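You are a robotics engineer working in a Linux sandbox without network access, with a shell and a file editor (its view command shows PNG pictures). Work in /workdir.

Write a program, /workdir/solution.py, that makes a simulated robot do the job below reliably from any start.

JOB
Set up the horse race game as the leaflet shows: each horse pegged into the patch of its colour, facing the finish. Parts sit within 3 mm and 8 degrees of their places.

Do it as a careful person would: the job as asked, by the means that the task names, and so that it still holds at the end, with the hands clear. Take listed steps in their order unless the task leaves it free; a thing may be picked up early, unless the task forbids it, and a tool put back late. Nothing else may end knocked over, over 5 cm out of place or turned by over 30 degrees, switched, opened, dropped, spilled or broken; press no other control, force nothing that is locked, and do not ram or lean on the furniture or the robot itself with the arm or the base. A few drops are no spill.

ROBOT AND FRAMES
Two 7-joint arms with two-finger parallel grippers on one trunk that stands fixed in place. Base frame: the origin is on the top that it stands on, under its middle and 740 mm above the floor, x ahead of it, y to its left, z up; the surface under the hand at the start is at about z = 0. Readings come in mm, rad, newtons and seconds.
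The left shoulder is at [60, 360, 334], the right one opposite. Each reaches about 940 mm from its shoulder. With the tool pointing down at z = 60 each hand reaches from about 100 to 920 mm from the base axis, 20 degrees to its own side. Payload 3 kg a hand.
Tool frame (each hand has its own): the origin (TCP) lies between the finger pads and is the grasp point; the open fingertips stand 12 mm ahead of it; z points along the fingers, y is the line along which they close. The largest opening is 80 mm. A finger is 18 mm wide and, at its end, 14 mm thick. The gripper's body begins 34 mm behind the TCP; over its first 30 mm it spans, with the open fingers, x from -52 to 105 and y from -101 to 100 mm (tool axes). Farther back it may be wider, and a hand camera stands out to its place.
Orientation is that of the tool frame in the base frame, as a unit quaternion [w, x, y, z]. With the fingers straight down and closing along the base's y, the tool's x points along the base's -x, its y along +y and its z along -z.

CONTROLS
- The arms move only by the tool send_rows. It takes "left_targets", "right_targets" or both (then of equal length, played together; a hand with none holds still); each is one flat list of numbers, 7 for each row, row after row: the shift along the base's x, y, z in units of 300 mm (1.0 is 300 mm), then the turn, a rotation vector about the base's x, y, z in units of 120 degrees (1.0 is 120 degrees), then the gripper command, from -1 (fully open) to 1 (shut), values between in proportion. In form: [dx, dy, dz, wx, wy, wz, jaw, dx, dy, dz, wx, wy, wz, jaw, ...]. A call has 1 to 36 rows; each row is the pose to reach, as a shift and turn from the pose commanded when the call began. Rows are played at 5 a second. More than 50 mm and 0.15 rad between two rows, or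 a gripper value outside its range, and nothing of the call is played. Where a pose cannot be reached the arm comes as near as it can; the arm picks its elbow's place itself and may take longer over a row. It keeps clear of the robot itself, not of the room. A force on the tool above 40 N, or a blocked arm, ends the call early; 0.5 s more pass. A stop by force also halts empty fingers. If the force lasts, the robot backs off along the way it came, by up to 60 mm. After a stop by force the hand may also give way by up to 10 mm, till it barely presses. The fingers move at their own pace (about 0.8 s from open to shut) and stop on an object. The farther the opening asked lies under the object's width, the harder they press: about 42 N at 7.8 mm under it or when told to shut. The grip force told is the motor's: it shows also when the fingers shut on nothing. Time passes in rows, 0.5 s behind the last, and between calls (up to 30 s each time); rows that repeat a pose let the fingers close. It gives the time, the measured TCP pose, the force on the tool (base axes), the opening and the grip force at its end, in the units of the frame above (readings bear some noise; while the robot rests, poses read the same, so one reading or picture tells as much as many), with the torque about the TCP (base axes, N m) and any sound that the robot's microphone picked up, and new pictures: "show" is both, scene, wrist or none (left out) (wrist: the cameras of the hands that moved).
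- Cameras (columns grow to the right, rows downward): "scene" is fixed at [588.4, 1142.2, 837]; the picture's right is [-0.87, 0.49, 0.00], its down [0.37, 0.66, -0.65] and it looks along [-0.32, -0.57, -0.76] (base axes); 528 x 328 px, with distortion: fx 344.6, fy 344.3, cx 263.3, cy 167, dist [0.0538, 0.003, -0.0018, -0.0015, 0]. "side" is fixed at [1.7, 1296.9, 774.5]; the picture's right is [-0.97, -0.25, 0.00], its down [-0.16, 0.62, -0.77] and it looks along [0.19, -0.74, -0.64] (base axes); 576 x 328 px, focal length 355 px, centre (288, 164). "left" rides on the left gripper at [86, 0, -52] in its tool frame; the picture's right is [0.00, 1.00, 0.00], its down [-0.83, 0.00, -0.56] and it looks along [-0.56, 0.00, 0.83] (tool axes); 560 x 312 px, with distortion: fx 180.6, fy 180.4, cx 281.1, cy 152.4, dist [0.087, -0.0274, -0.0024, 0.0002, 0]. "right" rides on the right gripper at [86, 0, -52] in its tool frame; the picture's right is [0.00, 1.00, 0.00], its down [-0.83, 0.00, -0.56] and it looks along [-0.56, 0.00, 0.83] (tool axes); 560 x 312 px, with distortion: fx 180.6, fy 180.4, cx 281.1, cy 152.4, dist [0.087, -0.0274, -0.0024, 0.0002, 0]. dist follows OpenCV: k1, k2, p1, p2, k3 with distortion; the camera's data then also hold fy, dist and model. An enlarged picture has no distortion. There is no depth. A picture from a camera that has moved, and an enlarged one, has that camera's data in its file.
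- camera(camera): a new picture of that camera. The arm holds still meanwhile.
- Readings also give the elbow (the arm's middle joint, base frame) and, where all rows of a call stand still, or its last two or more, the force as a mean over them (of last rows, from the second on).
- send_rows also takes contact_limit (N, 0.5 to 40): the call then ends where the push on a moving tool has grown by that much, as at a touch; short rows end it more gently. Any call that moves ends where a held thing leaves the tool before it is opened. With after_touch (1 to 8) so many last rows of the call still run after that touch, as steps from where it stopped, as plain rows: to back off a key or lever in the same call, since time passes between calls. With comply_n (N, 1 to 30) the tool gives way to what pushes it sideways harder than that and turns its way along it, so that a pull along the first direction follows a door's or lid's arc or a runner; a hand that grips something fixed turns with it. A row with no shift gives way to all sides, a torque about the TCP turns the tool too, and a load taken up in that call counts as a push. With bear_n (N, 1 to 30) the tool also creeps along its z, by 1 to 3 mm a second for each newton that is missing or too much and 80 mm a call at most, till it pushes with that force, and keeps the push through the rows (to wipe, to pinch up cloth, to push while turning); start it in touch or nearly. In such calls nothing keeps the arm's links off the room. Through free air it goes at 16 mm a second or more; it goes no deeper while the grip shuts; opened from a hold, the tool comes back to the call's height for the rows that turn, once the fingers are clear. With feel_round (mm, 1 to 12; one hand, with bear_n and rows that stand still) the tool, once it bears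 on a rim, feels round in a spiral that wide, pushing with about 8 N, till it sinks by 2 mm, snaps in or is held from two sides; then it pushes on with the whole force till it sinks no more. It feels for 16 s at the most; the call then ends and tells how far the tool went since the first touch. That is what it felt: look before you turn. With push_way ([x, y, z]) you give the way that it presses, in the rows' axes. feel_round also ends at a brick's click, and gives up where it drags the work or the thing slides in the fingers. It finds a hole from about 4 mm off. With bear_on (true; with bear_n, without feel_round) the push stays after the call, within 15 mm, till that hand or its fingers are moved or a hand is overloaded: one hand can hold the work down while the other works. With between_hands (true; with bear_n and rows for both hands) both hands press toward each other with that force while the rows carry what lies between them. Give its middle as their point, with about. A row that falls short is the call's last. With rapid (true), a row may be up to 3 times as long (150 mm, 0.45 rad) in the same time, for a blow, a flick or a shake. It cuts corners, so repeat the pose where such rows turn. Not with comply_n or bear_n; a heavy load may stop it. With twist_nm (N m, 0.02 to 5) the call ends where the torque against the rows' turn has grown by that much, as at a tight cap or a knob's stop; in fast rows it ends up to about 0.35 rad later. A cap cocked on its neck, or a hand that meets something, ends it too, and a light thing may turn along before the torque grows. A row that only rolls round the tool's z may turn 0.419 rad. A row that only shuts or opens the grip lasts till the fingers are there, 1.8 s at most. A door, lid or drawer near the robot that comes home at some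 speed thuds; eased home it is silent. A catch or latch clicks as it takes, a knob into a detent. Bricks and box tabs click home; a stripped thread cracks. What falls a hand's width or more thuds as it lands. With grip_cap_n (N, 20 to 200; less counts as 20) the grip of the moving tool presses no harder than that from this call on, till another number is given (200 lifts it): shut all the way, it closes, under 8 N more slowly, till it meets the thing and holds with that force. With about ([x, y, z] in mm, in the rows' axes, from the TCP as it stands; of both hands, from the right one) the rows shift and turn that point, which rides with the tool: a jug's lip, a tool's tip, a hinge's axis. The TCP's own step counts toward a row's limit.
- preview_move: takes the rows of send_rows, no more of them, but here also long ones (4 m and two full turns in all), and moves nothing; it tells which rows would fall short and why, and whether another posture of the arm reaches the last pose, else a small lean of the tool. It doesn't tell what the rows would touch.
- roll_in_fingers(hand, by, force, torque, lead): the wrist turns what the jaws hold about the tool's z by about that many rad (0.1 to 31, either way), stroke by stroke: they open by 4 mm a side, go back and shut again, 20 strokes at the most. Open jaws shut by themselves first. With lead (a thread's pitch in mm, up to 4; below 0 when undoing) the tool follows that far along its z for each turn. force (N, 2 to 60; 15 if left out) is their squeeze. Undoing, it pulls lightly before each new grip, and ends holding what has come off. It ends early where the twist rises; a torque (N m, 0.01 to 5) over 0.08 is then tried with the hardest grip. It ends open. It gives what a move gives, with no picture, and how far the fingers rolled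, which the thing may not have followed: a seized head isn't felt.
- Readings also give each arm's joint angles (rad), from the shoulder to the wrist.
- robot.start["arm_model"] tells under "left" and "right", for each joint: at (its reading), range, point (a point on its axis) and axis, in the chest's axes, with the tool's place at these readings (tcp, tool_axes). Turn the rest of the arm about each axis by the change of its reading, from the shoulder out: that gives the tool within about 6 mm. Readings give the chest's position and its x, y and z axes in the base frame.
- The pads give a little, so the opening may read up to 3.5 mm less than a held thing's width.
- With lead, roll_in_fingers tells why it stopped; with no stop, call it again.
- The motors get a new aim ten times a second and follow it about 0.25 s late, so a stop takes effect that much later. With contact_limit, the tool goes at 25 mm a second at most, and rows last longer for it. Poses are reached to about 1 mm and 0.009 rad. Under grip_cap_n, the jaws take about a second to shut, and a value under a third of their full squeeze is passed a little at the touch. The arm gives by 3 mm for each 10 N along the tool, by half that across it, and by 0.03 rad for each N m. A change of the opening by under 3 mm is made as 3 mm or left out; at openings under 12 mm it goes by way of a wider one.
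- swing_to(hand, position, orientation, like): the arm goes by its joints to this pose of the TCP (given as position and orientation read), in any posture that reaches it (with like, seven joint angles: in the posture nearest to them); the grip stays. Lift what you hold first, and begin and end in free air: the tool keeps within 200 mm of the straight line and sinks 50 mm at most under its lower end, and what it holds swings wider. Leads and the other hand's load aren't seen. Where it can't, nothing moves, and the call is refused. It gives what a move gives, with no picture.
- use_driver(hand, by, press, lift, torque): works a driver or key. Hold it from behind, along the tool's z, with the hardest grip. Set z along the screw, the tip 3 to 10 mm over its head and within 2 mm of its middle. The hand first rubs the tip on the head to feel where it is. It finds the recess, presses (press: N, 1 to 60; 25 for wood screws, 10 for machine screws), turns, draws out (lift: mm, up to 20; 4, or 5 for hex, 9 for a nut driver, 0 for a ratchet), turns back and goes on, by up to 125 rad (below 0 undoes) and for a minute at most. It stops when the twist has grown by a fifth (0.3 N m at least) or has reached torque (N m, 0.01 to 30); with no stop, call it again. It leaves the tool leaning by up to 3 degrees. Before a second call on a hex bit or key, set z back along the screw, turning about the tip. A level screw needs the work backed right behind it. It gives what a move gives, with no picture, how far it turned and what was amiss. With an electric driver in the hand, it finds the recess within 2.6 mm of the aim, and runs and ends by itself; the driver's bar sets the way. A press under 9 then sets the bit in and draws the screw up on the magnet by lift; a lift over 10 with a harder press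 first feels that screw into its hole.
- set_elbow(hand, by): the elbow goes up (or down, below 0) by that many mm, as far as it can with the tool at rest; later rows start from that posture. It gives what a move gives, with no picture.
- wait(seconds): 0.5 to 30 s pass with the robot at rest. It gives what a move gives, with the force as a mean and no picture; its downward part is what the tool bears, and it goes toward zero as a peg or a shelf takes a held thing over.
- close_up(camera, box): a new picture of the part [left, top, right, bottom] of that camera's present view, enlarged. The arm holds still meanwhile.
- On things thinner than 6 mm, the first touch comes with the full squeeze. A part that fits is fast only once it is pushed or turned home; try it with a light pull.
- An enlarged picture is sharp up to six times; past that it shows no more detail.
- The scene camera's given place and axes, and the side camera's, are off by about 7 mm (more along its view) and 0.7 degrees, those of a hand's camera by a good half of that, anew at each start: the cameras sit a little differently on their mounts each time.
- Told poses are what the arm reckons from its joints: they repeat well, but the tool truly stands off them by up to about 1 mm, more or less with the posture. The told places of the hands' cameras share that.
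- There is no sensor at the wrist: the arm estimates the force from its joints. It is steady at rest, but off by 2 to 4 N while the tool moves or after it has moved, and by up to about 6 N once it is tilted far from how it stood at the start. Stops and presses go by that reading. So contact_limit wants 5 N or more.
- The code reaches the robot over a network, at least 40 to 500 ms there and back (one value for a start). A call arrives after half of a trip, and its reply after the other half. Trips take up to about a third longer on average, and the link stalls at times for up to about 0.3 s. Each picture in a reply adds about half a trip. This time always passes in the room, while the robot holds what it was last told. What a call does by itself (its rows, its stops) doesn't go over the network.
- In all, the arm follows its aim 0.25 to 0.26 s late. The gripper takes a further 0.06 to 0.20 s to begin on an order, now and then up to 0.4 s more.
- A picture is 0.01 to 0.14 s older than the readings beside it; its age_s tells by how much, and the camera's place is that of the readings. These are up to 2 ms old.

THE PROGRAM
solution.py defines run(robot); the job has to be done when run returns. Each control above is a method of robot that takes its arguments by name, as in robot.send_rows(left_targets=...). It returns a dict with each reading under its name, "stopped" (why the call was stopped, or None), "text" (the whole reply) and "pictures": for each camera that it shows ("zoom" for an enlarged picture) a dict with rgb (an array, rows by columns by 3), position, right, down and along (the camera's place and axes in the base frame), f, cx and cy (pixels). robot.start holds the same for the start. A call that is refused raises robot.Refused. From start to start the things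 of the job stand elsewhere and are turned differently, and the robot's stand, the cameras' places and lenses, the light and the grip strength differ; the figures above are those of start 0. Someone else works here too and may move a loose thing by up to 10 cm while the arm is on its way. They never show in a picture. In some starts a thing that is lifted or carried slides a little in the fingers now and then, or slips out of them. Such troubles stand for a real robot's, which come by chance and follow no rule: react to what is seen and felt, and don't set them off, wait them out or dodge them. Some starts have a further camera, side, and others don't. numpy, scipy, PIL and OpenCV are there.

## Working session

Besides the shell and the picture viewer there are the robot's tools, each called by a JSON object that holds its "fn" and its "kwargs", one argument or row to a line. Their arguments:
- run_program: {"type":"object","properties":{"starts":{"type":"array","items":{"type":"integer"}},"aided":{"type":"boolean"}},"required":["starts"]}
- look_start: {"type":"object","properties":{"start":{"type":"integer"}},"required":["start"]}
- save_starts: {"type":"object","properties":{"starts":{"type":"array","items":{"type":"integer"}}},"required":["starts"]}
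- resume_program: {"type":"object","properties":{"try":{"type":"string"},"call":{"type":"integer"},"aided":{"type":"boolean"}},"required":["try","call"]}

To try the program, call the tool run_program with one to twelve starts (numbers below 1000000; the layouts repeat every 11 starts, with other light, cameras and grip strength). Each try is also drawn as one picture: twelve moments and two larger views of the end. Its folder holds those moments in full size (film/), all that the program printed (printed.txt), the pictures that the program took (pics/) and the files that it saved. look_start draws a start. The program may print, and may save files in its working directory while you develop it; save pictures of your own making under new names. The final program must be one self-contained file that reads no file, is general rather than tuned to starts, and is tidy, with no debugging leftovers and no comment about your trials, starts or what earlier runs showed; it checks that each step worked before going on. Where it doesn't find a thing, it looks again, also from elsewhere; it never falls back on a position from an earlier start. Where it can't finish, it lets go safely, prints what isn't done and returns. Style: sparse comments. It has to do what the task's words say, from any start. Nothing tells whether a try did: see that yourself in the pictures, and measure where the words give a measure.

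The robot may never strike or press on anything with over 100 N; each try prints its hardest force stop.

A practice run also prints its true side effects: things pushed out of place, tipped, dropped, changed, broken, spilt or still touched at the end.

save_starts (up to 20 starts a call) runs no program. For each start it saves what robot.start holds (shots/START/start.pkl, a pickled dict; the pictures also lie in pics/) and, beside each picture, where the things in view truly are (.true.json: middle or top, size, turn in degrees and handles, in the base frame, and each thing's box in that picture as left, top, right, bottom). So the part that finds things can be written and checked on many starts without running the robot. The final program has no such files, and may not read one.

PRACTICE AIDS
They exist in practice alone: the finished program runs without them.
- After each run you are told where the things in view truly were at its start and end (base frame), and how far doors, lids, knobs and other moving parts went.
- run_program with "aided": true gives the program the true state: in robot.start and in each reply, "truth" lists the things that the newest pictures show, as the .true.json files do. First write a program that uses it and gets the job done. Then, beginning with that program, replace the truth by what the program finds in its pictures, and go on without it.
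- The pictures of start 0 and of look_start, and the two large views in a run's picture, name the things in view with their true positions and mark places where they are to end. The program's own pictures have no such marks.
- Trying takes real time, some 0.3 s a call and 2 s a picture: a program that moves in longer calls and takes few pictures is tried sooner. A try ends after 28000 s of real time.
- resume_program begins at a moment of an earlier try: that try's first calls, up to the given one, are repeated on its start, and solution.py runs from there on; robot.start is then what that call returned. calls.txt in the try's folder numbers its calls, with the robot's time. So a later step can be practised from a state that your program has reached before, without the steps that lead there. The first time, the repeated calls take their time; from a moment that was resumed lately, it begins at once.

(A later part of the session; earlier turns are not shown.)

{"fn": "run_program", "kwargs": {
  "starts": [101,102,103,104,105,106,107,108,109,110,111],
  "aided": true
}}

```text
start 101: the program ran to its end; ended at 2144 s after 1061 calls; force stops 0; side effects: none; picture: runs/024_start101/film.png
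truly, at the start (base frame, mm): race track board middle [335.0, 180.0, 11.0], turned -90.0 degrees; red horse middle [531.0, 466.0, 25.0], turned -77.0 degrees; blue horse middle [477.0, 602.0, 25.0], turned -172.0 degrees; yellow horse middle [100.0, 173.0, 25.0], turned -136.0 degrees; purple horse middle [112.0, 570.0, 25.0], turned 3.0 degrees; orange horse middle [469.0, 404.0, 25.0], turned -43.0 degrees; black horse middle [378.0, 653.0, 25.0], turned -178.0 degrees; white fence middle [217.0, -130.0, 30.0], turned -54.0 degrees; white fence middle [129.0, -130.0, 20.0], turned -99.0 degrees; white fence middle [316.0, -101.0, 30.0], turned -94.0 degrees; white fence middle [361.0, -104.0, 30.0], turned -94.0 degrees; striped post middle [419.0, -60.0, 58.0], turned -94.0 degrees; striped post middle [416.0, -108.0, 58.0], turned -94.0 degrees; little gold cup middle [501.0, -107.0, 12.0], turned 93.0 degrees; finish beam middle [332.0, -210.0, 13.0], turned -92.0 degrees; race game leaflet middle [608.0, 142.0, 133.0], turned -88.0 degrees
truly, at the end (base frame, mm): race track board middle [337.0, 181.0, 11.0], turned -91.0 degrees; red horse middle [428.0, 311.0, 37.0], turned -90.0 degrees; blue horse middle [391.0, 248.0, 37.0], turned -90.0 degrees; yellow horse middle [356.0, 312.0, 37.0], turned -91.0 degrees; purple horse middle [320.0, 248.0, 37.0], turned -90.0 degrees; orange horse middle [285.0, 313.0, 37.0], turned -91.0 degrees; black horse middle [248.0, 249.0, 37.0], turned -91.0 degrees; white fence middle [216.0, 286.0, 32.0], turned -90.0 degrees; white fence middle [215.0, 158.0, 32.0], turned -91.0 degrees; white fence middle [459.0, 155.0, 32.0], turned -91.0 degrees; white fence middle [460.0, 284.0, 32.0], turned -91.0 degrees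; striped post middle [458.0, 63.0, 60.0], turned -177.0 degrees; striped post middle [214.0, 65.0, 60.0], turned -106.0 degrees; little gold cup middle [494.0, 210.0, 11.0], turned -167.0 degrees; finish beam middle [336.0, 64.0, 110.0], turned -90.0 degrees
Setback: the blue horse slipped out
Setback: the red horse slipped out
Setback: the black horse slipped out
Setback: the black horse slipped out
Setback: the purple horse slipped out
Setback: the fence was missed
Setback: the fence slipped out
Setback: the fence slipped out
Setback: the fence slipped out
Setback: the fence slipped out
Setback: the cup slipped out
Setback: there is no way to bring the cup to its place
Setback: there is no way to bring the cup to its place
Setback: there is no way to bring the cup to its place
Setback: there is no way to bring the cup to its place
Setback: there is no way to bring the cup to its place
Setback: there is no way to bring the cup to its place
Setback: there is no way to bring the cup to its place
Setback: there is no way to bring the cup to its place
Setback: there is no way to bring the cup to its place
Setback: there is no way to bring the cup to its place
Setback: there is no way to bring the cup to its place
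Setback: the post slipped out
Setback: there is no way to bring the cup to its place
Setback: there is no way to bring the cup to its place
Setback: there is no way to bring the cup to its place
Setback: there is no way to bring the cup to its place
Setback: there is no way to bring the cup to its place
Setback: there is no way to bring the cup to its place
Setback: there is no way to bring the cup to its place
Setback: there is no way to bring the cup to its place
Setback: there is no way to bring the cup to its place
Setback: there is no way to bring the cup to its place
Setback: there is no way to bring the cup to its place
Setback: there is no way to bring the cup to its place
Setback: there is no way to bring the cup to its place
Setback: there is no way to bring the cup to its place
Setback: there is no way to bring the cup to its place
Setback: there is no way to bring the cup to its place
Setback: there is no way to bring the cup to its place
Setback: there is no way to bring the cup to its place
Setback: there is no way to bring the cup to its place
Setback: there is no way to bring the cup to its place
Setback: there is no way to bring the cup to its place
Setback: there is no way to bring the cup to its place
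Setback: there is no way to bring the cup to its place
Setback: there is no way to bring the cup to its place
Not set up: cup

start 102: the program ran to its end; ended at 3291 s after 1109 calls; force stops 0; side effects: none; picture: runs/024_start102/film.png
truly, at the start (base frame, mm): race track board middle [333.0, 37.0, 11.0], turned -86.0 degrees; red horse middle [214.0, 466.0, 25.0], turned -81.0 degrees; blue horse middle [457.0, 278.0, 25.0], turned 90.0 degrees; yellow horse middle [279.0, 502.0, 25.0], turned 74.0 degrees; purple horse middle [58.0, 175.0, 25.0], turned 123.0 degrees; orange horse middle [500.0, 296.0, 25.0], turned -97.0 degrees; black horse middle [438.0, 505.0, 25.0], turned -158.0 degrees; white fence middle [225.0, -248.0, 30.0], turned -90.0 degrees; white fence middle [93.0, -128.0, 20.0], turned 95.0 degrees; white fence middle [315.0, -248.0, 30.0], turned -90.0 degrees; white fence middle [111.0, -207.0, 20.0], turned -1.0 degrees; striped post middle [415.0, -200.0, 58.0], turned -90.0 degrees; striped post middle [415.0, -248.0, 58.0], turned -90.0 degrees; little gold cup middle [516.0, -275.0, 25.0], turned 66.0 degrees; finish beam middle [357.0, -355.0, 13.0], turned -85.0 degrees; race game leaflet middle [615.0, 16.0, 133.0], turned -90.0 degrees
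truly, at the end (base frame, mm): race track board middle [332.0, 38.0, 11.0], turned -86.0 degrees; red horse middle [413.0, 175.0, 37.0], turned -86.0 degrees; blue horse middle [382.0, 109.0, 37.0], turned -87.0 degrees; yellow horse middle [342.0, 170.0, 37.0], turned -86.0 degrees; purple horse middle [309.0, 105.0, 37.0], turned -86.0 degrees; orange horse middle [270.0, 166.0, 37.0], turned -86.0 degrees; black horse middle [238.0, 100.0, 37.0], turned -86.0 degrees; white fence middle [456.0, 22.0, 32.0], turned -86.0 degrees; white fence middle [204.0, 133.0, 32.0], turned -86.0 degrees; white fence middle [447.0, 149.0, 32.0], turned -87.0 degrees; white fence middle [212.0, 6.0, 32.0], turned -86.0 degrees; striped post middle [445.0, -32.0, 30.0], turned 42.0 degrees; striped post middle [489.0, -97.0, 8.0], turned 178.0 degrees; little gold cup middle [360.0, -119.0, 37.0], turned -127.0 degrees; finish beam middle [357.0, -355.0, 13.0], turned -85.0 degrees
 place
Setback: there is no way to bring the post to its place
Setback: there is no way to bring the post to its place
Setback: there is no way to bring the post to its place
Setback: there is no way to bring the post to its place
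Setback: there is no way to bring the post to its place
Setback: there is no way to bring the post to its place
Setback: there is no way to bring the post to its place
Setback: there is no way to bring the post to its place
Setback: there is no way to bring the post to its place
Setback: there is no way to bring the post to its place
Setback: there is no way to bring the post to its place
Setback: there is no way to bring the post to its place
Setback: there is no way to bring the post to its place
Setback: there is no way to bring the post to its place
Setback: there is no way to bring the post to its place
Setback: there is no way to bring the post to its place
Setback: there is no way to bring the post to its place
Setback: there is no way to bring the post to its place
Setback: there is no way to bring the post to its place
Setback: there is no way to bring the post to its place
Setback: there is no way to bring the post to its place
Setback: there is no way to bring the post to its place
Setback: there is no way to bring the post to its place
Setback: there is no way to bring the post to its place
Setback: there is no way to bring the post to its place
Setback: there is no way to bring the post to its place
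Setback: there is no way to bring the post to its place
Setback: there is no way to bring the post to its place
Setback: there is no way to bring the post to its place
Setback: there is no way to bring the post to its place
Setback: there is no way to bring the post to its place
Setback: there is no way to bring the post to its place
Setback: there is no way to bring the post to its place
Setback: there is no way to bring the post to its place
Setback: there is no way to bring the post to its place
Setback: there is no way to bring the post to its place
Setback: there is no way to bring the post to its place
Setback: there is no way to bring the post to its place
Setback: there is no way to bring the post to its place
Setback: there is no way to bring the post to its place
Setback: there is no way to bring the post to its place
Setback: there is no way to bring the post to its place
Setback: there is no way to bring the post to its place
Setback: there is no way to bring the post to its place
Not set up: post, post, beam

start 103: the program ran to its end; ended at 1714 s after 802 calls; force stops 0; side effects: none; picture: runs/024_start103/film.png
truly, at the start (base frame, mm): race track board middle [310.0, 385.0, 11.0], turned -91.0 degrees; red horse middle [527.0, 663.0, 25.0], turned -47.0 degrees; blue horse middle [157.0, 776.0, 25.0], turned -36.0 degrees; yellow horse middle [250.0, 637.0, 35.0], turned -90.0 degrees; purple horse middle [484.0, 814.0, 25.0], turned -153.0 degrees; orange horse middle [59.0, 637.0, 25.0], turned -143.0 degrees; black horse middle [377.0, 809.0, 25.0], turned 11.0 degrees; white fence middle [225.0, 102.0, 30.0], turned -90.0 degrees; white fence middle [270.0, 102.0, 30.0], turned -90.0 degrees; white fence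 middle [315.0, 102.0, 30.0], turned -90.0 degrees; white fence middle [549.0, 97.0, 20.0], turned 47.0 degrees; striped post middle [415.0, 150.0, 58.0], turned -90.0 degrees; striped post middle [415.0, 102.0, 58.0], turned -90.0 degrees; little gold cup middle [129.0, 180.0, 25.0], turned 147.0 degrees; finish beam middle [274.0, -6.0, 13.0], turned -89.0 degrees; horse block middle [325.0, 680.0, 10.0], turned -90.0 degrees
truly, at the end (base frame, mm): race track board middle [310.0, 385.0, 11.0], turned -91.0 degrees; red horse middle [402.0, 516.0, 37.0], turned -91.0 degrees; blue horse middle [365.0, 452.0, 37.0], turned -91.0 degrees; yellow horse middle [330.0, 517.0, 37.0], turned -91.0 degrees; purple horse middle [293.0, 454.0, 37.0], turned -91.0 degrees; orange horse middle [258.0, 518.0, 37.0], turned -91.0 degrees; black horse middle [221.0, 455.0, 37.0], turned -91.0 degrees; white fence middle [189.0, 491.0, 32.0], turned 89.0 degrees; white fence middle [183.0, 374.0, 27.0], turned -80.0 degrees; white fence middle [434.0, 487.0, 32.0], turned -91.0 degrees; white fence middle [431.0, 359.0, 32.0], turned -91.0 degrees; striped post middle [430.0, 267.0, 60.0], turned -136.0 degrees; striped post middle [186.0, 272.0, 60.0], turned -5.0 degrees; little gold cup middle [325.0, 227.0, 37.0], turned -162.0 degrees; finish beam middle [308.0, 269.0, 110.0], turned -91.0 degrees
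Setback: the black horse slipped out
Setback: the orange horse slipped out
Setback: the purple horse slipped out
Setback: the fence slipped out
Setback: the fence slipped out
Setback: there is no way to bring the fence to its place
Setback: there is no way to bring the fence to its place
Setback: there is no way to bring the fence to its place
Setback: there is no way to bring the fence to its place
Setback: there is no way to bring the fence to its place
Setback: there is no way to bring the fence to its place
Setback: there is no way to bring the fence to its place
Setback: there is no way to bring the fence to its place
Setback: there is no way to bring the fence to its place
Setback: there is no way to bring the fence to its place
Setback: there is no way to bring the fence to its place
Setback: the cup slipped out
Setback: the post slipped out
Setback: the beam slipped out
Setback: there is no way to bring the fence to its place
Setback: there is no way to bring the fence to its place
Setback: there is no way to bring the fence to its place
Setback: there is no way to bring the fence to its place
Setback: there is no way to bring the fence to its place
Setback: there is no way to bring the fence to its place
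Setback: there is no way to bring the fence to its place
Setback: there is no way to bring the fence to its place
Setback: there is no way to bring the fence to its place
Setback: there is no way to bring the fence to its place
Setback: there is no way to bring the fence to its place
Setback: there is no way to bring the fence to its place
Setback: there is no way to bring the fence to its place
Setback: there is no way to bring the fence to its place
Setback: there is no way to bring the fence to its place
Setback: there is no way to bring the fence to its place
Setback: there is no way to bring the fence to its place
Setback: there is no way to bring the fence to its place
Setback: there is no way to bring the fence to its place
Setback: there is no way to bring the fence to its place
Setback: there is no way to bring the fence to its place
Setback: there is no way to bring the fence to its place
Setback: there is no way to bring the fence to its place
Setback: there is no way to bring the fence to its place
Not set up: fence

start 104: the program ran to its end; ended at 2794 s after 1310 calls; force stops 0; side effects: none; picture: runs/024_start104/film.png
truly, at the start (base frame, mm): race track board middle [343.0, 383.0, 11.0], turned -89.0 degrees; red horse middle [83.0, 662.0, 25.0], turned -25.0 degrees; blue horse middle [512.0, 700.0, 25.0], turned 83.0 degrees; yellow horse middle [460.0, 629.0, 25.0], turned 163.0 degrees; purple horse middle [182.0, 675.0, 6.0], turned 164.0 degrees; orange horse middle [63.0, 496.0, 25.0], turned -127.0 degrees; black horse middle [353.0, 827.0, 25.0], turned -46.0 degrees; white fence middle [216.0, 72.0, 30.0], turned 125.0 degrees; white fence middle [270.0, 102.0, 30.0], turned -90.0 degrees; white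 fence middle [328.0, 179.0, 20.0], turned -179.0 degrees; white fence middle [360.0, 102.0, 30.0], turned -90.0 degrees; striped post middle [415.0, 150.0, 58.0], turned -90.0 degrees; striped post middle [415.0, 102.0, 58.0], turned -90.0 degrees; little gold cup middle [519.0, 115.0, 25.0], turned -154.0 degrees; finish beam middle [271.0, -6.0, 13.0], turned -89.0 degrees; vanilla ring donut middle [399.0, -86.0, 18.0], turned -82.0 degrees
truly, at the end (base frame, mm): race track board middle [343.0, 384.0, 11.0], turned -89.0 degrees; red horse middle [430.0, 517.0, 37.0], turned -88.0 degrees; blue horse middle [396.0, 453.0, 37.0], turned -89.0 degrees; yellow horse middle [358.0, 516.0, 37.0], turned -89.0 degrees; purple horse middle [324.0, 451.0, 37.0], turned -89.0 degrees; orange horse middle [60.0, 481.0, 6.0], turned 172.0 degrees; black horse middle [252.0, 449.0, 37.0], turned -89.0 degrees; white fence middle [221.0, 357.0, 32.0], turned 91.0 degrees; white fence middle [219.0, 485.0, 32.0], turned 92.0 degrees; white fence middle [462.0, 490.0, 32.0], turned 92.0 degrees; white fence middle [465.0, 362.0, 32.0], turned 91.0 degrees; striped post middle [468.0, 270.0, 60.0], turned 29.0 degrees; striped post middle [224.0, 265.0, 60.0], turned -46.0 degrees; little gold cup middle [365.0, 226.0, 37.0], turned -93.0 degrees; finish beam middle [347.0, 268.0, 110.0], turned 91.0 degrees
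ring the orange horse to its place
Setback: there is no way to bring the orange horse to its place
Setback: there is no way to bring the orange horse to its place
Setback: there is no way to bring the orange horse to its place
Setback: there is no way to bring the orange horse to its place
Setback: there is no way to bring the orange horse to its place
Setback: the fence slipped out
Setback: there is no way to bring the fence to its place
Setback: there is no way to bring the fence to its place
Setback: the fence was missed
Setback: there is no way to bring the fence to its place
Setback: the fence slipped out
Setback: the fence was not handed over
Setback: the fence was not handed over
Setback: the fence slipped out
Setback: the fence slipped out
Setback: the fence slipped out
Setback: the post slipped out
Setback: the post slipped out
Setback: the post slipped out
Setback: the beam slipped out
Setback: the beam slipped out
Setback: there is no way to bring the orange horse to its place
Setback: there is no way to bring the orange horse to its place
Setback: there is no way to bring the orange horse to its place
Setback: there is no way to bring the orange horse to its place
Setback: there is no way to bring the orange horse to its place
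Setback: there is no way to bring the orange horse to its place
Setback: there is no way to bring the orange horse to its place
Setback: there is no way to bring the orange horse to its place
Setback: there is no way to bring the orange horse to its place
Setback: there is no way to bring the orange horse to its place
Setback: there is no way to bring the orange horse to its place
Setback: there is no way to bring the orange horse to its place
Setback: there is no way to bring the orange horse to its place
Setback: there is no way to bring the orange horse to its place
Setback: there is no way to bring the orange horse to its place
Setback: there is no way to bring the orange horse to its place
Setback: there is no way to bring the orange horse to its place
Setback: there is no way to bring the orange horse to its place
Setback: there is no way to bring the orange horse to its place
Setback: there is no way to bring the orange horse to its place
Setback: there is no way to bring the orange horse to its place
Setback: there is no way to bring the orange horse to its place
Setback: there is no way to bring the orange horse to its place
Setback: there is no way to bring the orange horse to its place
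Not set up: orange horse

start 105: the program ran to its end; ended at 2549 s after 1090 calls; force stops 0; side effects: none; picture: runs/024_start105/film.png
truly, at the start (base frame, mm): race track board middle [325.0, 272.0, 11.0], turned -91.0 degrees; red horse middle [330.0, 749.0, 25.0], turned 58.0 degrees; blue horse middle [512.0, 582.0, 25.0], turned 6.0 degrees; yellow horse middle [218.0, 723.0, 25.0], turned 168.0 degrees; purple horse middle [78.0, 539.0, 25.0], turned 92.0 degrees; orange horse middle [169.0, 498.0, 25.0], turned -139.0 degrees; black horse middle [519.0, 642.0, 25.0], turned 111.0 degrees; white fence middle [72.0, 194.0, 20.0], turned -38.0 degrees; white fence middle [117.0, 28.0, 20.0], turned 41.0 degrees; white fence middle [322.0, -10.0, 30.0], turned -88.0 degrees; white fence middle [367.0, -8.0, 30.0], turned -88.0 degrees; striped post middle [420.0, 42.0, 58.0], turned -88.0 degrees; striped post middle [422.0, -6.0, 58.0], turned -88.0 degrees; little gold cup middle [72.0, -72.0, 25.0], turned -29.0 degrees; finish beam middle [466.0, -113.0, 13.0], turned 91.0 degrees; fence block middle [332.0, -10.0, 10.0], turned -88.0 degrees
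truly, at the end (base frame, mm): race track board middle [322.0, 273.0, 11.0], turned -91.0 degrees; red horse middle [413.0, 404.0, 37.0], turned -91.0 degrees; blue horse middle [376.0, 341.0, 37.0], turned -91.0 degrees; yellow horse middle [341.0, 405.0, 37.0], turned -91.0 degrees; purple horse middle [305.0, 342.0, 37.0], turned -91.0 degrees; orange horse middle [270.0, 406.0, 37.0], turned -91.0 degrees; black horse middle [233.0, 343.0, 37.0], turned -92.0 degrees; white fence middle [479.0, 221.0, 20.0], turned 88.0 degrees; white fence middle [201.0, 379.0, 32.0], turned 89.0 degrees; white fence middle [444.0, 248.0, 32.0], turned -91.0 degrees; white fence middle [445.0, 376.0, 32.0], turned -91.0 degrees; striped post middle [443.0, 156.0, 60.0], turned 9.0 degrees; striped post middle [198.0, 159.0, 60.0], turned -106.0 degrees; little gold cup middle [338.0, 116.0, 37.0], turned 15.0 degrees; finish beam middle [321.0, 157.0, 110.0], turned 89.0 degrees
Setback: the blue horse slipped out
Setback: the blue horse was not handed over
Setback: the fence slipped out
Setback: the fence slipped out
Setback: the fence slipped out
Setback: the fence slipped out
Setback: the fence slipped out
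Setback: there is no way to bring the fence to its place
Setback: the fence was missed
Setback: the right arm has no way there
Setback: the fence slipped out
Setback: there is no way to bring the fence to its place
Setback: there is no way to bring the fence to its place
Setback: there is no way to bring the fence to its place
Setback: there is no way to bring the fence to its place
Setback: there is no way to bring the fence to its place
Setback: there is no way to bring the fence to its place
Setback: there is no way to bring the fence to its place
Setback: there is no way to bring the fence to its place
Setback: the cup slipped out
Setback: the post slipped out
Setback: the post slipped out
Setback: the beam was missed
Setback: the beam was missed
Setback: the beam slipped out
Setback: there is no way to bring the fence to its place
Setback: there is no way to bring the fence to its place
Setback: there is no way to bring the fence to its place
Setback: there is no way to bring the fence to its place
Setback: the fence was not found
Setback: the fence was not found
Not set up: fence

start 106: the program ran to its end; ended at 1709 s after 801 calls; force stops 0; side effects: none; picture: runs/024_start106/film.png
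truly, at the start (base frame, mm): race track board middle [335.0, 380.0, 11.0], turned -90.0 degrees; red horse middle [480.0, 681.0, 25.0], turned -138.0 degrees; blue horse middle [124.0, 643.0, 25.0], turned 101.0 degrees; yellow horse middle [471.0, 625.0, 25.0], turned -10.0 degrees; purple horse middle [135.0, 491.0, 25.0], turned -30.0 degrees; orange horse middle [400.0, 637.0, 35.0], turned -90.0 degrees; black horse middle [178.0, 647.0, 6.0], turned 148.0 degrees; white fence middle [240.0, 117.0, 30.0], turned -96.0 degrees; white fence middle [285.0, 112.0, 30.0], turned -96.0 degrees; white fence middle [111.0, 142.0, 20.0], turned 42.0 degrees; white fence middle [375.0, 103.0, 30.0], turned -96.0 degrees; striped post middle [434.0, 146.0, 58.0], turned -96.0 degrees; striped post middle [430.0, 98.0, 58.0], turned -96.0 degrees; little gold cup middle [516.0, 105.0, 25.0], turned 85.0 degrees; finish beam middle [335.0, -4.0, 13.0], turned -90.0 degrees; race game leaflet middle [607.0, 381.0, 133.0], turned -94.0 degrees
truly, at the end (base frame, mm): race track board middle [335.0, 380.0, 11.0], turned -90.0 degrees; red horse middle [425.0, 512.0, 37.0], turned -90.0 degrees; blue horse middle [389.0, 448.0, 37.0], turned -90.0 degrees; yellow horse middle [353.0, 512.0, 37.0], turned -90.0 degrees; purple horse middle [317.0, 448.0, 37.0], turned -91.0 degrees; orange horse middle [281.0, 512.0, 37.0], turned -90.0 degrees; black horse middle [245.0, 448.0, 37.0], turned -90.0 degrees; white fence middle [213.0, 356.0, 32.0], turned 90.0 degrees; white fence middle [457.0, 356.0, 32.0], turned -90.0 degrees; white fence middle [213.0, 484.0, 32.0], turned -90.0 degrees; white fence middle [457.0, 484.0, 32.0], turned 90.0 degrees; striped post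 middle [457.0, 265.0, 60.0], turned 144.0 degrees; striped post middle [213.0, 264.0, 60.0], turned -47.0 degrees; little gold cup middle [353.0, 222.0, 37.0], turned 11.0 degrees; finish beam middle [335.0, 264.0, 110.0], turned -90.0 degrees
Setback: the blue horse slipped out
Setback: the red horse slipped out
Setback: the black horse slipped out
Setback: the orange horse slipped out
Setback: the orange horse was missed
Setback: the orange horse was missed
Setback: the right arm has no way there
Setback: the purple horse slipped out
Setback: the fence slipped out
Setback: the fence slipped out
Setback: the fence slipped out
The game is set up.

start 107: the program ran to its end; ended at 1102 s after 621 calls; force stops 0; side effects: none; picture: runs/024_start107/film.png
truly, at the start (base frame, mm): race track board middle [341.0, -512.0, 11.0], turned -92.0 degrees; red horse middle [325.0, -263.0, 35.0], turned -90.0 degrees; blue horse middle [475.0, -77.0, 25.0], turned -66.0 degrees; yellow horse middle [137.0, -238.0, 25.0], turned 24.0 degrees; purple horse middle [138.0, -473.0, 25.0], turned -153.0 degrees; orange horse middle [206.0, -82.0, 25.0], turned -10.0 degrees; black horse middle [544.0, -174.0, 25.0], turned -173.0 degrees; white fence middle [225.0, -798.0, 30.0], turned -90.0 degrees; white fence middle [270.0, -798.0, 30.0], turned -90.0 degrees; white fence middle [116.0, -595.0, 20.0], turned -84.0 degrees; white fence middle [130.0, -774.0, 20.0], turned 31.0 degrees; striped post middle [415.0, -750.0, 58.0], turned -90.0 degrees; striped post middle [415.0, -798.0, 58.0], turned -90.0 degrees; little gold cup middle [469.0, -748.0, 25.0], turned -119.0 degrees; finish beam middle [375.0, -908.0, 13.0], turned -89.0 degrees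; fence block middle [325.0, -798.0, 10.0], turned -90.0 degrees
truly, at the end (base frame, mm): race track board middle [342.0, -512.0, 11.0], turned -92.0 degrees; red horse middle [436.0, -383.0, 37.0], turned -92.0 degrees; blue horse middle [398.0, -445.0, 37.0], turned -91.0 degrees; yellow horse middle [364.0, -381.0, 37.0], turned -92.0 degrees; purple horse middle [326.0, -443.0, 37.0], turned -92.0 degrees; orange horse middle [292.0, -378.0, 37.0], turned -92.0 degrees; black horse middle [254.0, -441.0, 37.0], turned -92.0 degrees; white fence middle [223.0, -404.0, 32.0], turned -92.0 degrees; white fence middle [463.0, -540.0, 32.0], turned -92.0 degrees; white fence middle [467.0, -412.0, 32.0], turned -92.0 degrees; white fence middle [219.0, -532.0, 32.0], turned 88.0 degrees; striped post middle [460.0, -632.0, 60.0], turned 28.0 degrees; striped post middle [216.0, -624.0, 60.0], turned 90.0 degrees; little gold cup middle [355.0, -671.0, 37.0], turned 133.0 degrees; finish beam middle [337.0, -628.0, 110.0], turned -92.0 degrees
Setback: the red horse slipped out
Setback: the orange horse slipped out
Setback: the purple horse slipped out
Setback: there is no way to bring the purple horse to its place
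Setback: there is no way to bring the purple horse to its place
Setback: there is no way to bring the purple horse to its place
Setback: there is no room to lay down the purple horse
Setback: there is no room to lay down the purple horse
Setback: there is no room to lay down the purple horse
Setback: the post slipped out
The game is set up.

start 108: the program ran to its end; ended at 1233 s after 737 calls; force stops 0; side effects: none; picture: runs/024_start108/film.png
truly, at the start (base frame, mm): race track board middle [339.0, 478.0, 11.0], turned -93.0 degrees; red horse middle [150.0, 493.0, 25.0], turned 53.0 degrees; blue horse middle [302.0, 939.0, 25.0], turned -119.0 degrees; yellow horse middle [130.0, 827.0, 25.0], turned -157.0 degrees; purple horse middle [93.0, 645.0, 25.0], turned -3.0 degrees; orange horse middle [466.0, 715.0, 25.0], turned 111.0 degrees; black horse middle [554.0, 812.0, 25.0], turned 54.0 degrees; white fence middle [225.0, 202.0, 30.0], turned -90.0 degrees; white fence middle [270.0, 202.0, 30.0], turned -90.0 degrees; white fence middle [566.0, 179.0, 20.0], turned -141.0 degrees; white fence middle [360.0, 202.0, 30.0], turned -90.0 degrees; striped post middle [415.0, 250.0, 58.0], turned -90.0 degrees; striped post middle [415.0, 202.0, 58.0], turned -90.0 degrees; little gold cup middle [119.0, 229.0, 25.0], turned 120.0 degrees; finish beam middle [389.0, 87.0, 13.0], turned -88.0 degrees; vanilla ring donut middle [399.0, 14.0, 18.0], turned -82.0 degrees
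truly, at the end (base frame, mm): race track board middle [339.0, 477.0, 11.0], turned -93.0 degrees; red horse middle [436.0, 605.0, 37.0], turned -93.0 degrees; blue horse middle [397.0, 542.0, 37.0], turned -93.0 degrees; yellow horse middle [364.0, 609.0, 37.0], turned -93.0 degrees; purple horse middle [325.0, 546.0, 37.0], turned -94.0 degrees; orange horse middle [292.0, 611.0, 37.0], turned -93.0 degrees; black horse middle [253.0, 550.0, 37.0], turned -93.0 degrees; white fence middle [223.0, 587.0, 32.0], turned 87.0 degrees; white fence middle [216.0, 460.0, 32.0], turned -93.0 degrees; white fence middle [460.0, 447.0, 32.0], turned -93.0 degrees; white fence middle [466.0, 575.0, 32.0], turned -93.0 degrees; striped post middle [456.0, 355.0, 60.0], turned -93.0 degrees; striped post middle [212.0, 367.0, 60.0], turned -3.0 degrees; little gold cup middle [349.0, 318.0, 37.0], turned 101.0 degrees; finish beam middle [334.0, 361.0, 110.0], turned -93.0 degrees
Setback: the yellow horse slipped out
Setback: the right arm has no way there
Setback: the yellow horse slipped out
Setback: the blue horse slipped out
Setback: the red horse slipped out
Setback: the purple horse slipped out
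Setback: the fence slipped out
Setback: the fence slipped out
The game is set up.

start 109: the program ran to its end; ended at 3232 s after 1339 calls; force stops 0; side effects: none; picture: runs/024_start109/film.png
truly, at the start (base frame, mm): race track board middle [318.0, -27.0, 11.0], turned -90.0 degrees; red horse middle [83.0, 177.0, 25.0], turned 109.0 degrees; blue horse middle [475.0, 347.0, 25.0], turned -62.0 degrees; yellow horse middle [135.0, 166.0, 25.0], turned 102.0 degrees; purple horse middle [299.0, 317.0, 35.0], turned -90.0 degrees; orange horse middle [373.0, 231.0, 35.0], turned -90.0 degrees; black horse middle [302.0, 410.0, 25.0], turned 33.0 degrees; white fence middle [225.0, -298.0, 30.0], turned -90.0 degrees; white fence middle [80.0, -191.0, 20.0], turned 100.0 degrees; white fence middle [315.0, -298.0, 30.0], turned -90.0 degrees; white fence middle [577.0, -256.0, 20.0], turned -125.0 degrees; striped post middle [415.0, -250.0, 58.0], turned -90.0 degrees; striped post middle [415.0, -298.0, 58.0], turned -90.0 degrees; little gold cup middle [493.0, -331.0, 11.0], turned 77.0 degrees; finish beam middle [273.0, -408.0, 13.0], turned -94.0 degrees; race game leaflet middle [605.0, 29.0, 133.0], turned -92.0 degrees
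truly, at the end (base frame, mm): 
Setback: the yellow horse slipped out
Setback: the left arm has no way there
Setback: the blue horse slipped out
Setback: the black horse slipped out
Setback: the black horse was not handed over
Setback: the black horse slipped out
Setback: the black horse slipped out
Setback: the fence slipped out
Setback: the fence slipped out
Setback: the fence was not found
Setback: the post slipped out
Setback: the post slipped out
Setback: the beam slipped out
Setback: there is no way to bring the beam to its place
Setback: the fence was not found
Setback: there is no way to bring the post to its place
Setback: there is no way to bring the post to its place
Setback: there is no way to bring the post to its place
Setback: there is no way to bring the post to its place
Setback: there is no way to bring the post to its place
Setback: there is no way to bring the post to its place
Setback: there is no way to bring the post to its place
Setback: there is no way to bring the post to its place
Setback: there is no way to bring the post to its place
Setback: there is no way to bring the post to its place
Setback: there is no way to bring the post to its place
Setback: there is no way to bring the post to its place
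Setback: the fence was not found
Setback: there is no way to bring the post to its place
Setback: there is no way to bring the post to its place
Setback: there is no way to bring the post to its place
Setback: there is no way to bring the post to its place
Setback: there is no way to bring the post to its place
Setback: there is no way to bring the post to its place
Setback: there is no way to bring the post to its place
Setback: there is no way to bring the post to its place
Setback: there is no way to bring the post to its place
Setback: there is no way to bring the post to its place
Setback: there is no way to bring the post to its place
Setback: there is no way to bring the post to its place
Not set up: fence, post, beam

start 110: the program ran to its end; ended at 3797 s after 1632 calls; force stops 0; side effects: none; picture: runs/024_start110/film.png
truly, at the start (base frame, mm): race track board middle [319.0, 469.0, 11.0], turned -92.0 degrees; red horse middle [503.0, 848.0, 25.0], turned -177.0 degrees; blue horse middle [320.0, 925.0, 25.0], turned -27.0 degrees; yellow horse middle [109.0, 737.0, 25.0], turned 20.0 degrees; purple horse middle [131.0, 869.0, 25.0], turned -136.0 degrees; orange horse middle [459.0, 687.0, 25.0], turned -16.0 degrees; black horse middle [57.0, 604.0, 25.0], turned -25.0 degrees; white fence middle [112.0, 222.0, 5.0], turned 52.0 degrees; white fence middle [79.0, 110.0, 20.0], turned 110.0 degrees; white fence middle [359.0, 203.0, 30.0], turned -90.0 degrees; white fence middle [122.0, 536.0, 20.0], turned 86.0 degrees; striped post middle [459.0, 251.0, 58.0], turned -90.0 degrees; striped post middle [459.0, 203.0, 58.0], turned -90.0 degrees; little gold cup middle [459.0, 155.0, 35.0], turned -90.0 degrees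; finish beam middle [349.0, 103.0, 13.0], turned -95.0 degrees; vanilla ring donut middle [399.0, 14.0, 18.0], turned -82.0 degrees
truly, at the end (base frame, mm): race track board middle [319.0, 469.0, 11.0], turned -92.0 degrees; red horse middle [413.0, 598.0, 37.0], turned -92.0 degrees; blue horse middle [376.0, 535.0, 37.0], turned -92.0 degrees; yellow horse middle [341.0, 600.0, 37.0], turned -92.0 degrees; purple horse middle [303.0, 537.0, 37.0], turned -92.0 degrees; orange horse middle [269.0, 602.0, 37.0], turned -92.0 degrees; black horse middle [231.0, 540.0, 37.0], turned -92.0 degrees; white fence middle [500.0, 423.0, 5.0], turned 101.0 degrees; white fence middle [201.0, 576.0, 32.0], turned 88.0 degrees; white fence middle [445.0, 570.0, 32.0], turned -92.0 degrees; white fence middle [441.0, 441.0, 32.0], turned 88.0 degrees; striped post middle [438.0, 349.0, 60.0], turned -77.0 degrees; striped post middle [148.0, 417.0, 8.0], turned -8.0 degrees; little gold cup middle [332.0, 311.0, 37.0], turned 63.0 degrees; finish beam middle [433.0, 80.0, 8.0], turned -90.0 degrees
 is no way to bring the fence to its place
Setback: there is no way to bring the fence to its place
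Setback: there is no way to bring the fence to its place
Setback: there is no way to bring the fence to its place
Setback: there is no way to bring the fence to its place
Setback: there is no way to bring the fence to its place
Setback: there is no way to bring the fence to its place
Setback: there is no way to bring the fence to its place
Setback: there is no way to bring the post to its place
Setback: there is no way to bring the post to its place
Setback: there is no way to bring the post to its place
Setback: there is no way to bring the post to its place
Setback: there is no way to bring the post to its place
Setback: there is no way to bring the post to its place
Setback: there is no way to bring the post to its place
Setback: there is no way to bring the post to its place
Setback: there is no way to bring the post to its place
Setback: there is no way to bring the post to its place
Setback: there is no way to bring the post to its place
Setback: there is no way to bring the post to its place
Setback: there is no way to bring the fence to its place
Setback: there is no way to bring the fence to its place
Setback: there is no way to bring the fence to its place
Setback: there is no way to bring the fence to its place
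Setback: there is no way to bring the fence to its place
Setback: there is no way to bring the fence to its place
Setback: there is no way to bring the fence to its place
Setback: there is no way to bring the fence to its place
Setback: there is no way to bring the fence to its place
Setback: there is no way to bring the fence to its place
Setback: there is no way to bring the fence to its place
Setback: there is no way to bring the fence to its place
Setback: there is no way to bring the post to its place
Setback: there is no way to bring the post to its place
Setback: there is no way to bring the post to its place
Setback: there is no way to bring the post to its place
Setback: there is no way to bring the post to its place
Setback: there is no way to bring the post to its place
Setback: there is no way to bring the post to its place
Setback: there is no way to bring the post to its place
Setback: there is no way to bring the post to its place
Setback: there is no way to bring the post to its place
Setback: there is no way to bring the post to its place
Setback: there is no way to bring the post to its place
Not set up: fence, post, beam

start 111: the program ran to its end; ended at 2211 s after 1045 calls; force stops 0; side effects: none; picture: runs/024_start111/film.png
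truly, at the start (base frame, mm): race track board middle [361.0, 276.0, 11.0], turned -90.0 degrees; red horse middle [353.0, 211.0, 28.0], turned 156.0 degrees; blue horse middle [307.0, 754.0, 25.0], turned -60.0 degrees; yellow horse middle [467.0, 573.0, 25.0], turned 84.0 degrees; orange horse middle [464.0, 664.0, 25.0], turned 68.0 degrees; black horse middle [393.0, 682.0, 25.0], turned 173.0 degrees; white fence middle [216.0, -4.0, 30.0], turned -92.0 degrees; white fence middle [261.0, -5.0, 30.0], turned -92.0 degrees; white fence middle [123.0, -16.0, 20.0], turned 61.0 degrees; white fence middle [351.0, -9.0, 30.0], turned -92.0 degrees; striped post middle [408.0, 37.0, 58.0], turned -92.0 degrees; striped post middle [406.0, -11.0, 58.0], turned -92.0 degrees; little gold cup middle [547.0, 22.0, 25.0], turned 60.0 degrees; finish beam middle [347.0, -110.0, 13.0], turned -87.0 degrees; horse block middle [325.0, 580.0, 10.0], turned -90.0 degrees; race game leaflet middle [620.0, 269.0, 133.0], turned -89.0 degrees
truly, at the end (base frame, mm): race track board middle [360.0, 276.0, 11.0], turned -90.0 degrees; red horse middle [450.0, 408.0, 37.0], turned -90.0 degrees; blue horse middle [414.0, 345.0, 37.0], turned -90.0 degrees; yellow horse middle [378.0, 409.0, 37.0], turned -90.0 degrees; purple horse middle [342.0, 344.0, 37.0], turned -90.0 degrees; orange horse middle [306.0, 408.0, 37.0], turned -89.0 degrees; black horse middle [270.0, 344.0, 37.0], turned -90.0 degrees; white fence middle [238.0, 381.0, 32.0], turned 90.0 degrees; white fence middle [482.0, 253.0, 32.0], turned 90.0 degrees; white fence middle [514.0, 100.0, 15.0], turned 89.0 degrees; white fence middle [482.0, 381.0, 32.0], turned -90.0 degrees; striped post middle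 [483.0, 160.0, 60.0], turned 29.0 degrees; striped post middle [239.0, 160.0, 60.0], turned -91.0 degrees; little gold cup middle [379.0, 119.0, 37.0], turned 106.0 degrees; finish beam middle [361.0, 160.0, 110.0], turned -90.0 degrees
Setback: the blue horse slipped out
Setback: the red horse slipped out
Setback: the red horse was not handed over
Setback: the red horse was not handed over
Setback: the red horse slipped out
Setback: the black horse slipped out
Setback: the orange horse slipped out
Setback: the fence slipped out
Setback: the fence slipped out
Setback: the fence slipped out
Setback: there is no way to bring the fence to its place
Setback: there is no way to bring the fence to its place
Setback: there is no way to bring the fence to its place
Setback: there is no way to bring the fence to its place
Setback: there is no way to bring the fence to its place
Setback: there is no way to bring the fence to its place
Setback: there is no way to bring the fence to its place
Setback: there is no way to bring the fence to its place
Setback: there is no way to bring the fence to its place
Setback: there is no way to bring the fence to its place
Setback: there is no way to bring the fence to its place
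Setback: the beam was missed
Setback: there is no way to bring the fence to its place
Setback: there is no way to bring the fence to its place
Setback: the fence was not found
Setback: the fence was not found
Not set up: fence
```

```bash
cd /workdir; for f in runs/024_start*/log.txt; do echo $f drops $(grep -c DROP $f) slips $(grep -cE 'held thing left|SWING STOPPED' $f) hunts $(grep -c HUNT $f) $(tail -1 $f); done; grep -hE ' found ' runs/024_start*/log.txt | sed 's/.*found //' | awk -F'true' '{print $1 "|" $2}' | python3 -c "
import sys,re,numpy as np
bad=0;n=0;seen=set()
for l in sys.stdin:
    m=re.findall(r'\[([^\]]*)\]',l)
    if len(m)<2: continue
    c=np.array(m[0].split(),float); e=np.array(m[1].split(),float); k=(l.split('[')[0],tuple(((c+e)/6).round()))
    t=[int(x) for x in re.findall(r'tilt (\d+)',l)]
    if k in seen: continue
    seen.add(k); n+=1
    if np.linalg.norm(e)>5 or abs(t[0]-t[1])>10: bad+=1; print(l.strip()[:130])
print(bad,n)"
```

```text
runs/024_start101/log.txt drops 8 slips 3 hunts 46 1061 2143.6 1060 end
runs/024_start102/log.txt drops 5 slips 0 hunts 73 1109 3290.7 4200 end
runs/024_start103/log.txt drops 8 slips 0 hunts 42 802 1714.0 930 end
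runs/024_start104/log.txt drops 7 slips 6 hunts 52 1310 2793.5 1342 end
runs/024_start105/log.txt drops 9 slips 2 hunts 28 1090 2548.6 1108 end
runs/024_start106/log.txt drops 10 slips 0 hunts 11 801 1709.1 410 end
runs/024_start107/log.txt drops 6 slips 0 hunts 6 621 1102.2 307 end
runs/024_start108/log.txt drops 6 slips 1 hunts 8 737 1232.5 364 end
runs/024_start109/log.txt drops 9 slips 5 hunts 39 1339 3232.2 2236 end
runs/024_start110/log.txt drops 9 slips 0 hunts 80 1632 3796.8 1648 end
runs/024_start111/log.txt drops 7 slips 0 hunts 24 1045 2211.1 938 end
beam [485.5 -40.6  13. ] tilt 0 0 | | [-0.5  0.6  4. ] yaw 179.0 tilt 172
beam [318.7 321.5  35. ] tilt 0 3 | | [-3.7 15.5 75. ] yaw -93.0 tilt 16
red horse [158.4  38.8   6.2] tilt 93 1 | | [2.6 1.2 5.8] yaw 64.0 tilt 95
fence [516.1  99.7  14.4] tilt 158 3 | | [-2.1  0.3  0.6] yaw 89.0 tilt 61
4 111
```

```bash
cd /workdir; for s in 101 102 103 104 105 106 107 108 109 110 111; do echo "--$s"; grep -E 'DROP|held thing left|SWING STOPPED|slipped out|NO WAY|not found|missed|not handed|no way there|no room|SET ASIDE' runs/024_start$s/log.txt | grep -v 'SWING STOPPED' | awk '{k=$4 $5 $6 $7 $8; if(k!=p) print; p=k}' | cut -c1-5,18-100 | grep -E 'NO WAY|not found|no room|no way there|missed|handed' | awk '{k=$2 $3 $4; if(k!=p) print; p=k}' | head -9; done
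```

```text
--101
 136   REFUSED swing_to left [397.1 154.1 335.6] it found no way there; nothing moved
 153   REFUSED swing_to right [389.2 247.1 104.8] it found no way there; nothing moved
 293   REFUSED swing_to left [282.  313.5 104.2] it found no way there; nothing moved
 366   REFUSED swing_to right [317.2 246.9 104.5] it found no way there; nothing moved
 431 HALT in pick the fence was missed
 446   REFUSED swing_to right [ 131.6 -105.   103.2] it found no way there; nothing move
 583   REFUSED swing_to left [452.9 141.  257.8] it found no way there; nothing moved
 634  plan cup [494.1 210.9  11.7] NO WAY
 642  plan cup [493.8 211.4   8.8] NO WAY
--102
 279   REFUSED swing_to right [  94.6 -152.5   95. ] it found no way there; nothing move
 405  plan post [444.6 -34.2  30. ] NO WAY
 424  plan post [488.5 -98.2   8. ] NO WAY
 434  plan post [443.8 -34.2  30. ] NO WAY
 434  plan post [488.7 -98.9   8. ] NO WAY
 444  plan post [443.7 -34.1  30. ] NO WAY
 444  plan post [488.7 -98.8   8. ] NO WAY
 454  plan post [488.4 -98.7   8. ] NO WAY
 454  plan post [443.6 -34.2  30. ] NO WAY
--103
 176   REFUSED swing_to right [473.  296.4 290. ] it found no way there; nothing moved
 333   REFUSED swing_to left [189.5 516.2 152.5] it found no way there; nothing moved
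 370  plan fence [181.6 374.3  27. ] NO WAY
 380  plan fence [181.7 374.5  27. ] NO WAY
 398  plan fence [181.8 374.6  27. ] NO WAY
 406  plan fence [181.5 374.4  27. ] NO WAY
 416  plan fence [181.8 374.6  27. ] NO WAY
 424  plan fence [181.6 374.4  27. ] NO WAY
 434  plan fence [181.5 374.3  27. ] NO WAY
--104
 100   REFUSED swing_to left [358.  516.3 104.4] it found no way there; nothing moved
 182 HALT in hand_over the red horse was not handed over
 222   REFUSED swing_to left [452.8 308.6 202.3] it found no way there; nothing moved
 238 HALT in hand_over the red horse was not handed over
 284   REFUSED swing_to right [294.2 298.5 183. ] it found no way there; nothing moved
 349  plan orange horse [ 61.5 479.5   6.3] NO WAY
 468   REFUSED swing_to left [540.7 311.  186.3] it found no way there; nothing moved
 484  plan fence [448.3 491.2  36.8] NO WAY
 484  plan fence [360.8 100.7  30. ] NO WAY
--105
  80   REFUSED swing_to left [346.6 402.9 125.2] it found no way there; nothing moved
 145 HALT in hand_over the blue horse was not handed over
 165   REFUSED swing_to right [380.7 327.8 105.2] it found no way there; nothing moved
 214   REFUSED swing_to left [240.5 341.1 107.4] it found no way there; nothing moved
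 440  plan fence [162.  257.8  15.7] NO WAY
 445   REFUSED swing_to left [157.6  64.2  95. ] it found no way there; nothing moved
 471  plan fence [162.  257.8  15.7] NO WAY
 551 HALT in pick the fence was missed
 571 HALT in hand_over the right arm has no way there
--106
 138   REFUSED swing_to left [351.  495.9 151.4] it found no way there; nothing moved
 344   REFUSED swing_to right [386.2 290.2 180.4] it found no way there; nothing moved
 361   REFUSED swing_to left [244.5 464.  111.2] it found no way there; nothing moved
 404 HALT in pick the orange horse was missed
 456 HALT in place the right arm has no way there
 486   REFUSED swing_to left [280.  512.7 103.1] it found no way there; nothing moved
--107
  69   REFUSED swing_to right [ 147.9 -233.2   97.2] it found no way there; nothing move
 289  plan purple horse [ 660.9 -861.7   82.3] NO WAY
 289 HALT in set_aside there is no room to lay down the purple horse
 418   REFUSED swing_to right [ 215.9 -460.2  155.6] it found no way there; nothing move
--108
 146 HALT in hand_over the right arm has no way there
 367   REFUSED swing_to left [252.6 552.8 119.7] it found no way there; nothing moved
--109
 122 HALT in hand_over the left arm has no way there
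 124   REFUSED swing_to left [382.8 -10.5 335.7] it found no way there; nothing moved
 340 HALT in hand_over the black horse was not handed over
 595   REFUSED swing_to right [  75.2 -163.7   92.9] it found no way there; nothing move
 749 HALT in pick the fence was not found
 884  plan beam [485.5 -40.6  13. ] NO WAY
1007 HALT in hunt the fence was not found
1007  plan post [ 356.5 -224.5    8. ] NO WAY
1222 HALT in hunt the fence was not found
--110
  33   REFUSED swing_to right [343.4 388.  272.1] it found no way there; nothing moved
  96   REFUSED swing_to left [342.3 608.9 117.9] it found no way there; nothing moved
 167 HALT in hand_over the blue horse was not handed over
 326   REFUSED swing_to left [270.3 602.8 103.9] it found no way there; nothing moved
 450  plan fence [113.5 223.2   5. ] NO WAY
 510   REFUSED swing_to left [ 64.2 154.5  95. ] it found no way there; nothing moved
 577  plan fence [501.4 421.7   5. ] NO WAY
 591   REFUSED swing_to left [202.  687.  227.1] it found no way there; nothing moved
 634  plan fence [501.4 421.7   5. ] NO WAY
--111
 236   REFUSED swing_to right [485.4 213.1 253.4] it found no way there; nothing moved
 247 HALT in hand_over the red horse was not handed over
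 362   REFUSED swing_to left [270.9 345.6 108.7] it found no way there; nothing moved
 494   REFUSED swing_to right [390.2 199.1 205. ] it found no way there; nothing moved
 617  plan fence [516.1  99.7  14.4] NO WAY
 627  plan fence [516.  100.2  14.2] NO WAY
 637  plan fence [516.3 100.1  14.3] NO WAY
 647  plan fence [515.8  99.5  15. ] NO WAY
 657  plan fence [515.7  99.8  15.1] NO WAY
```

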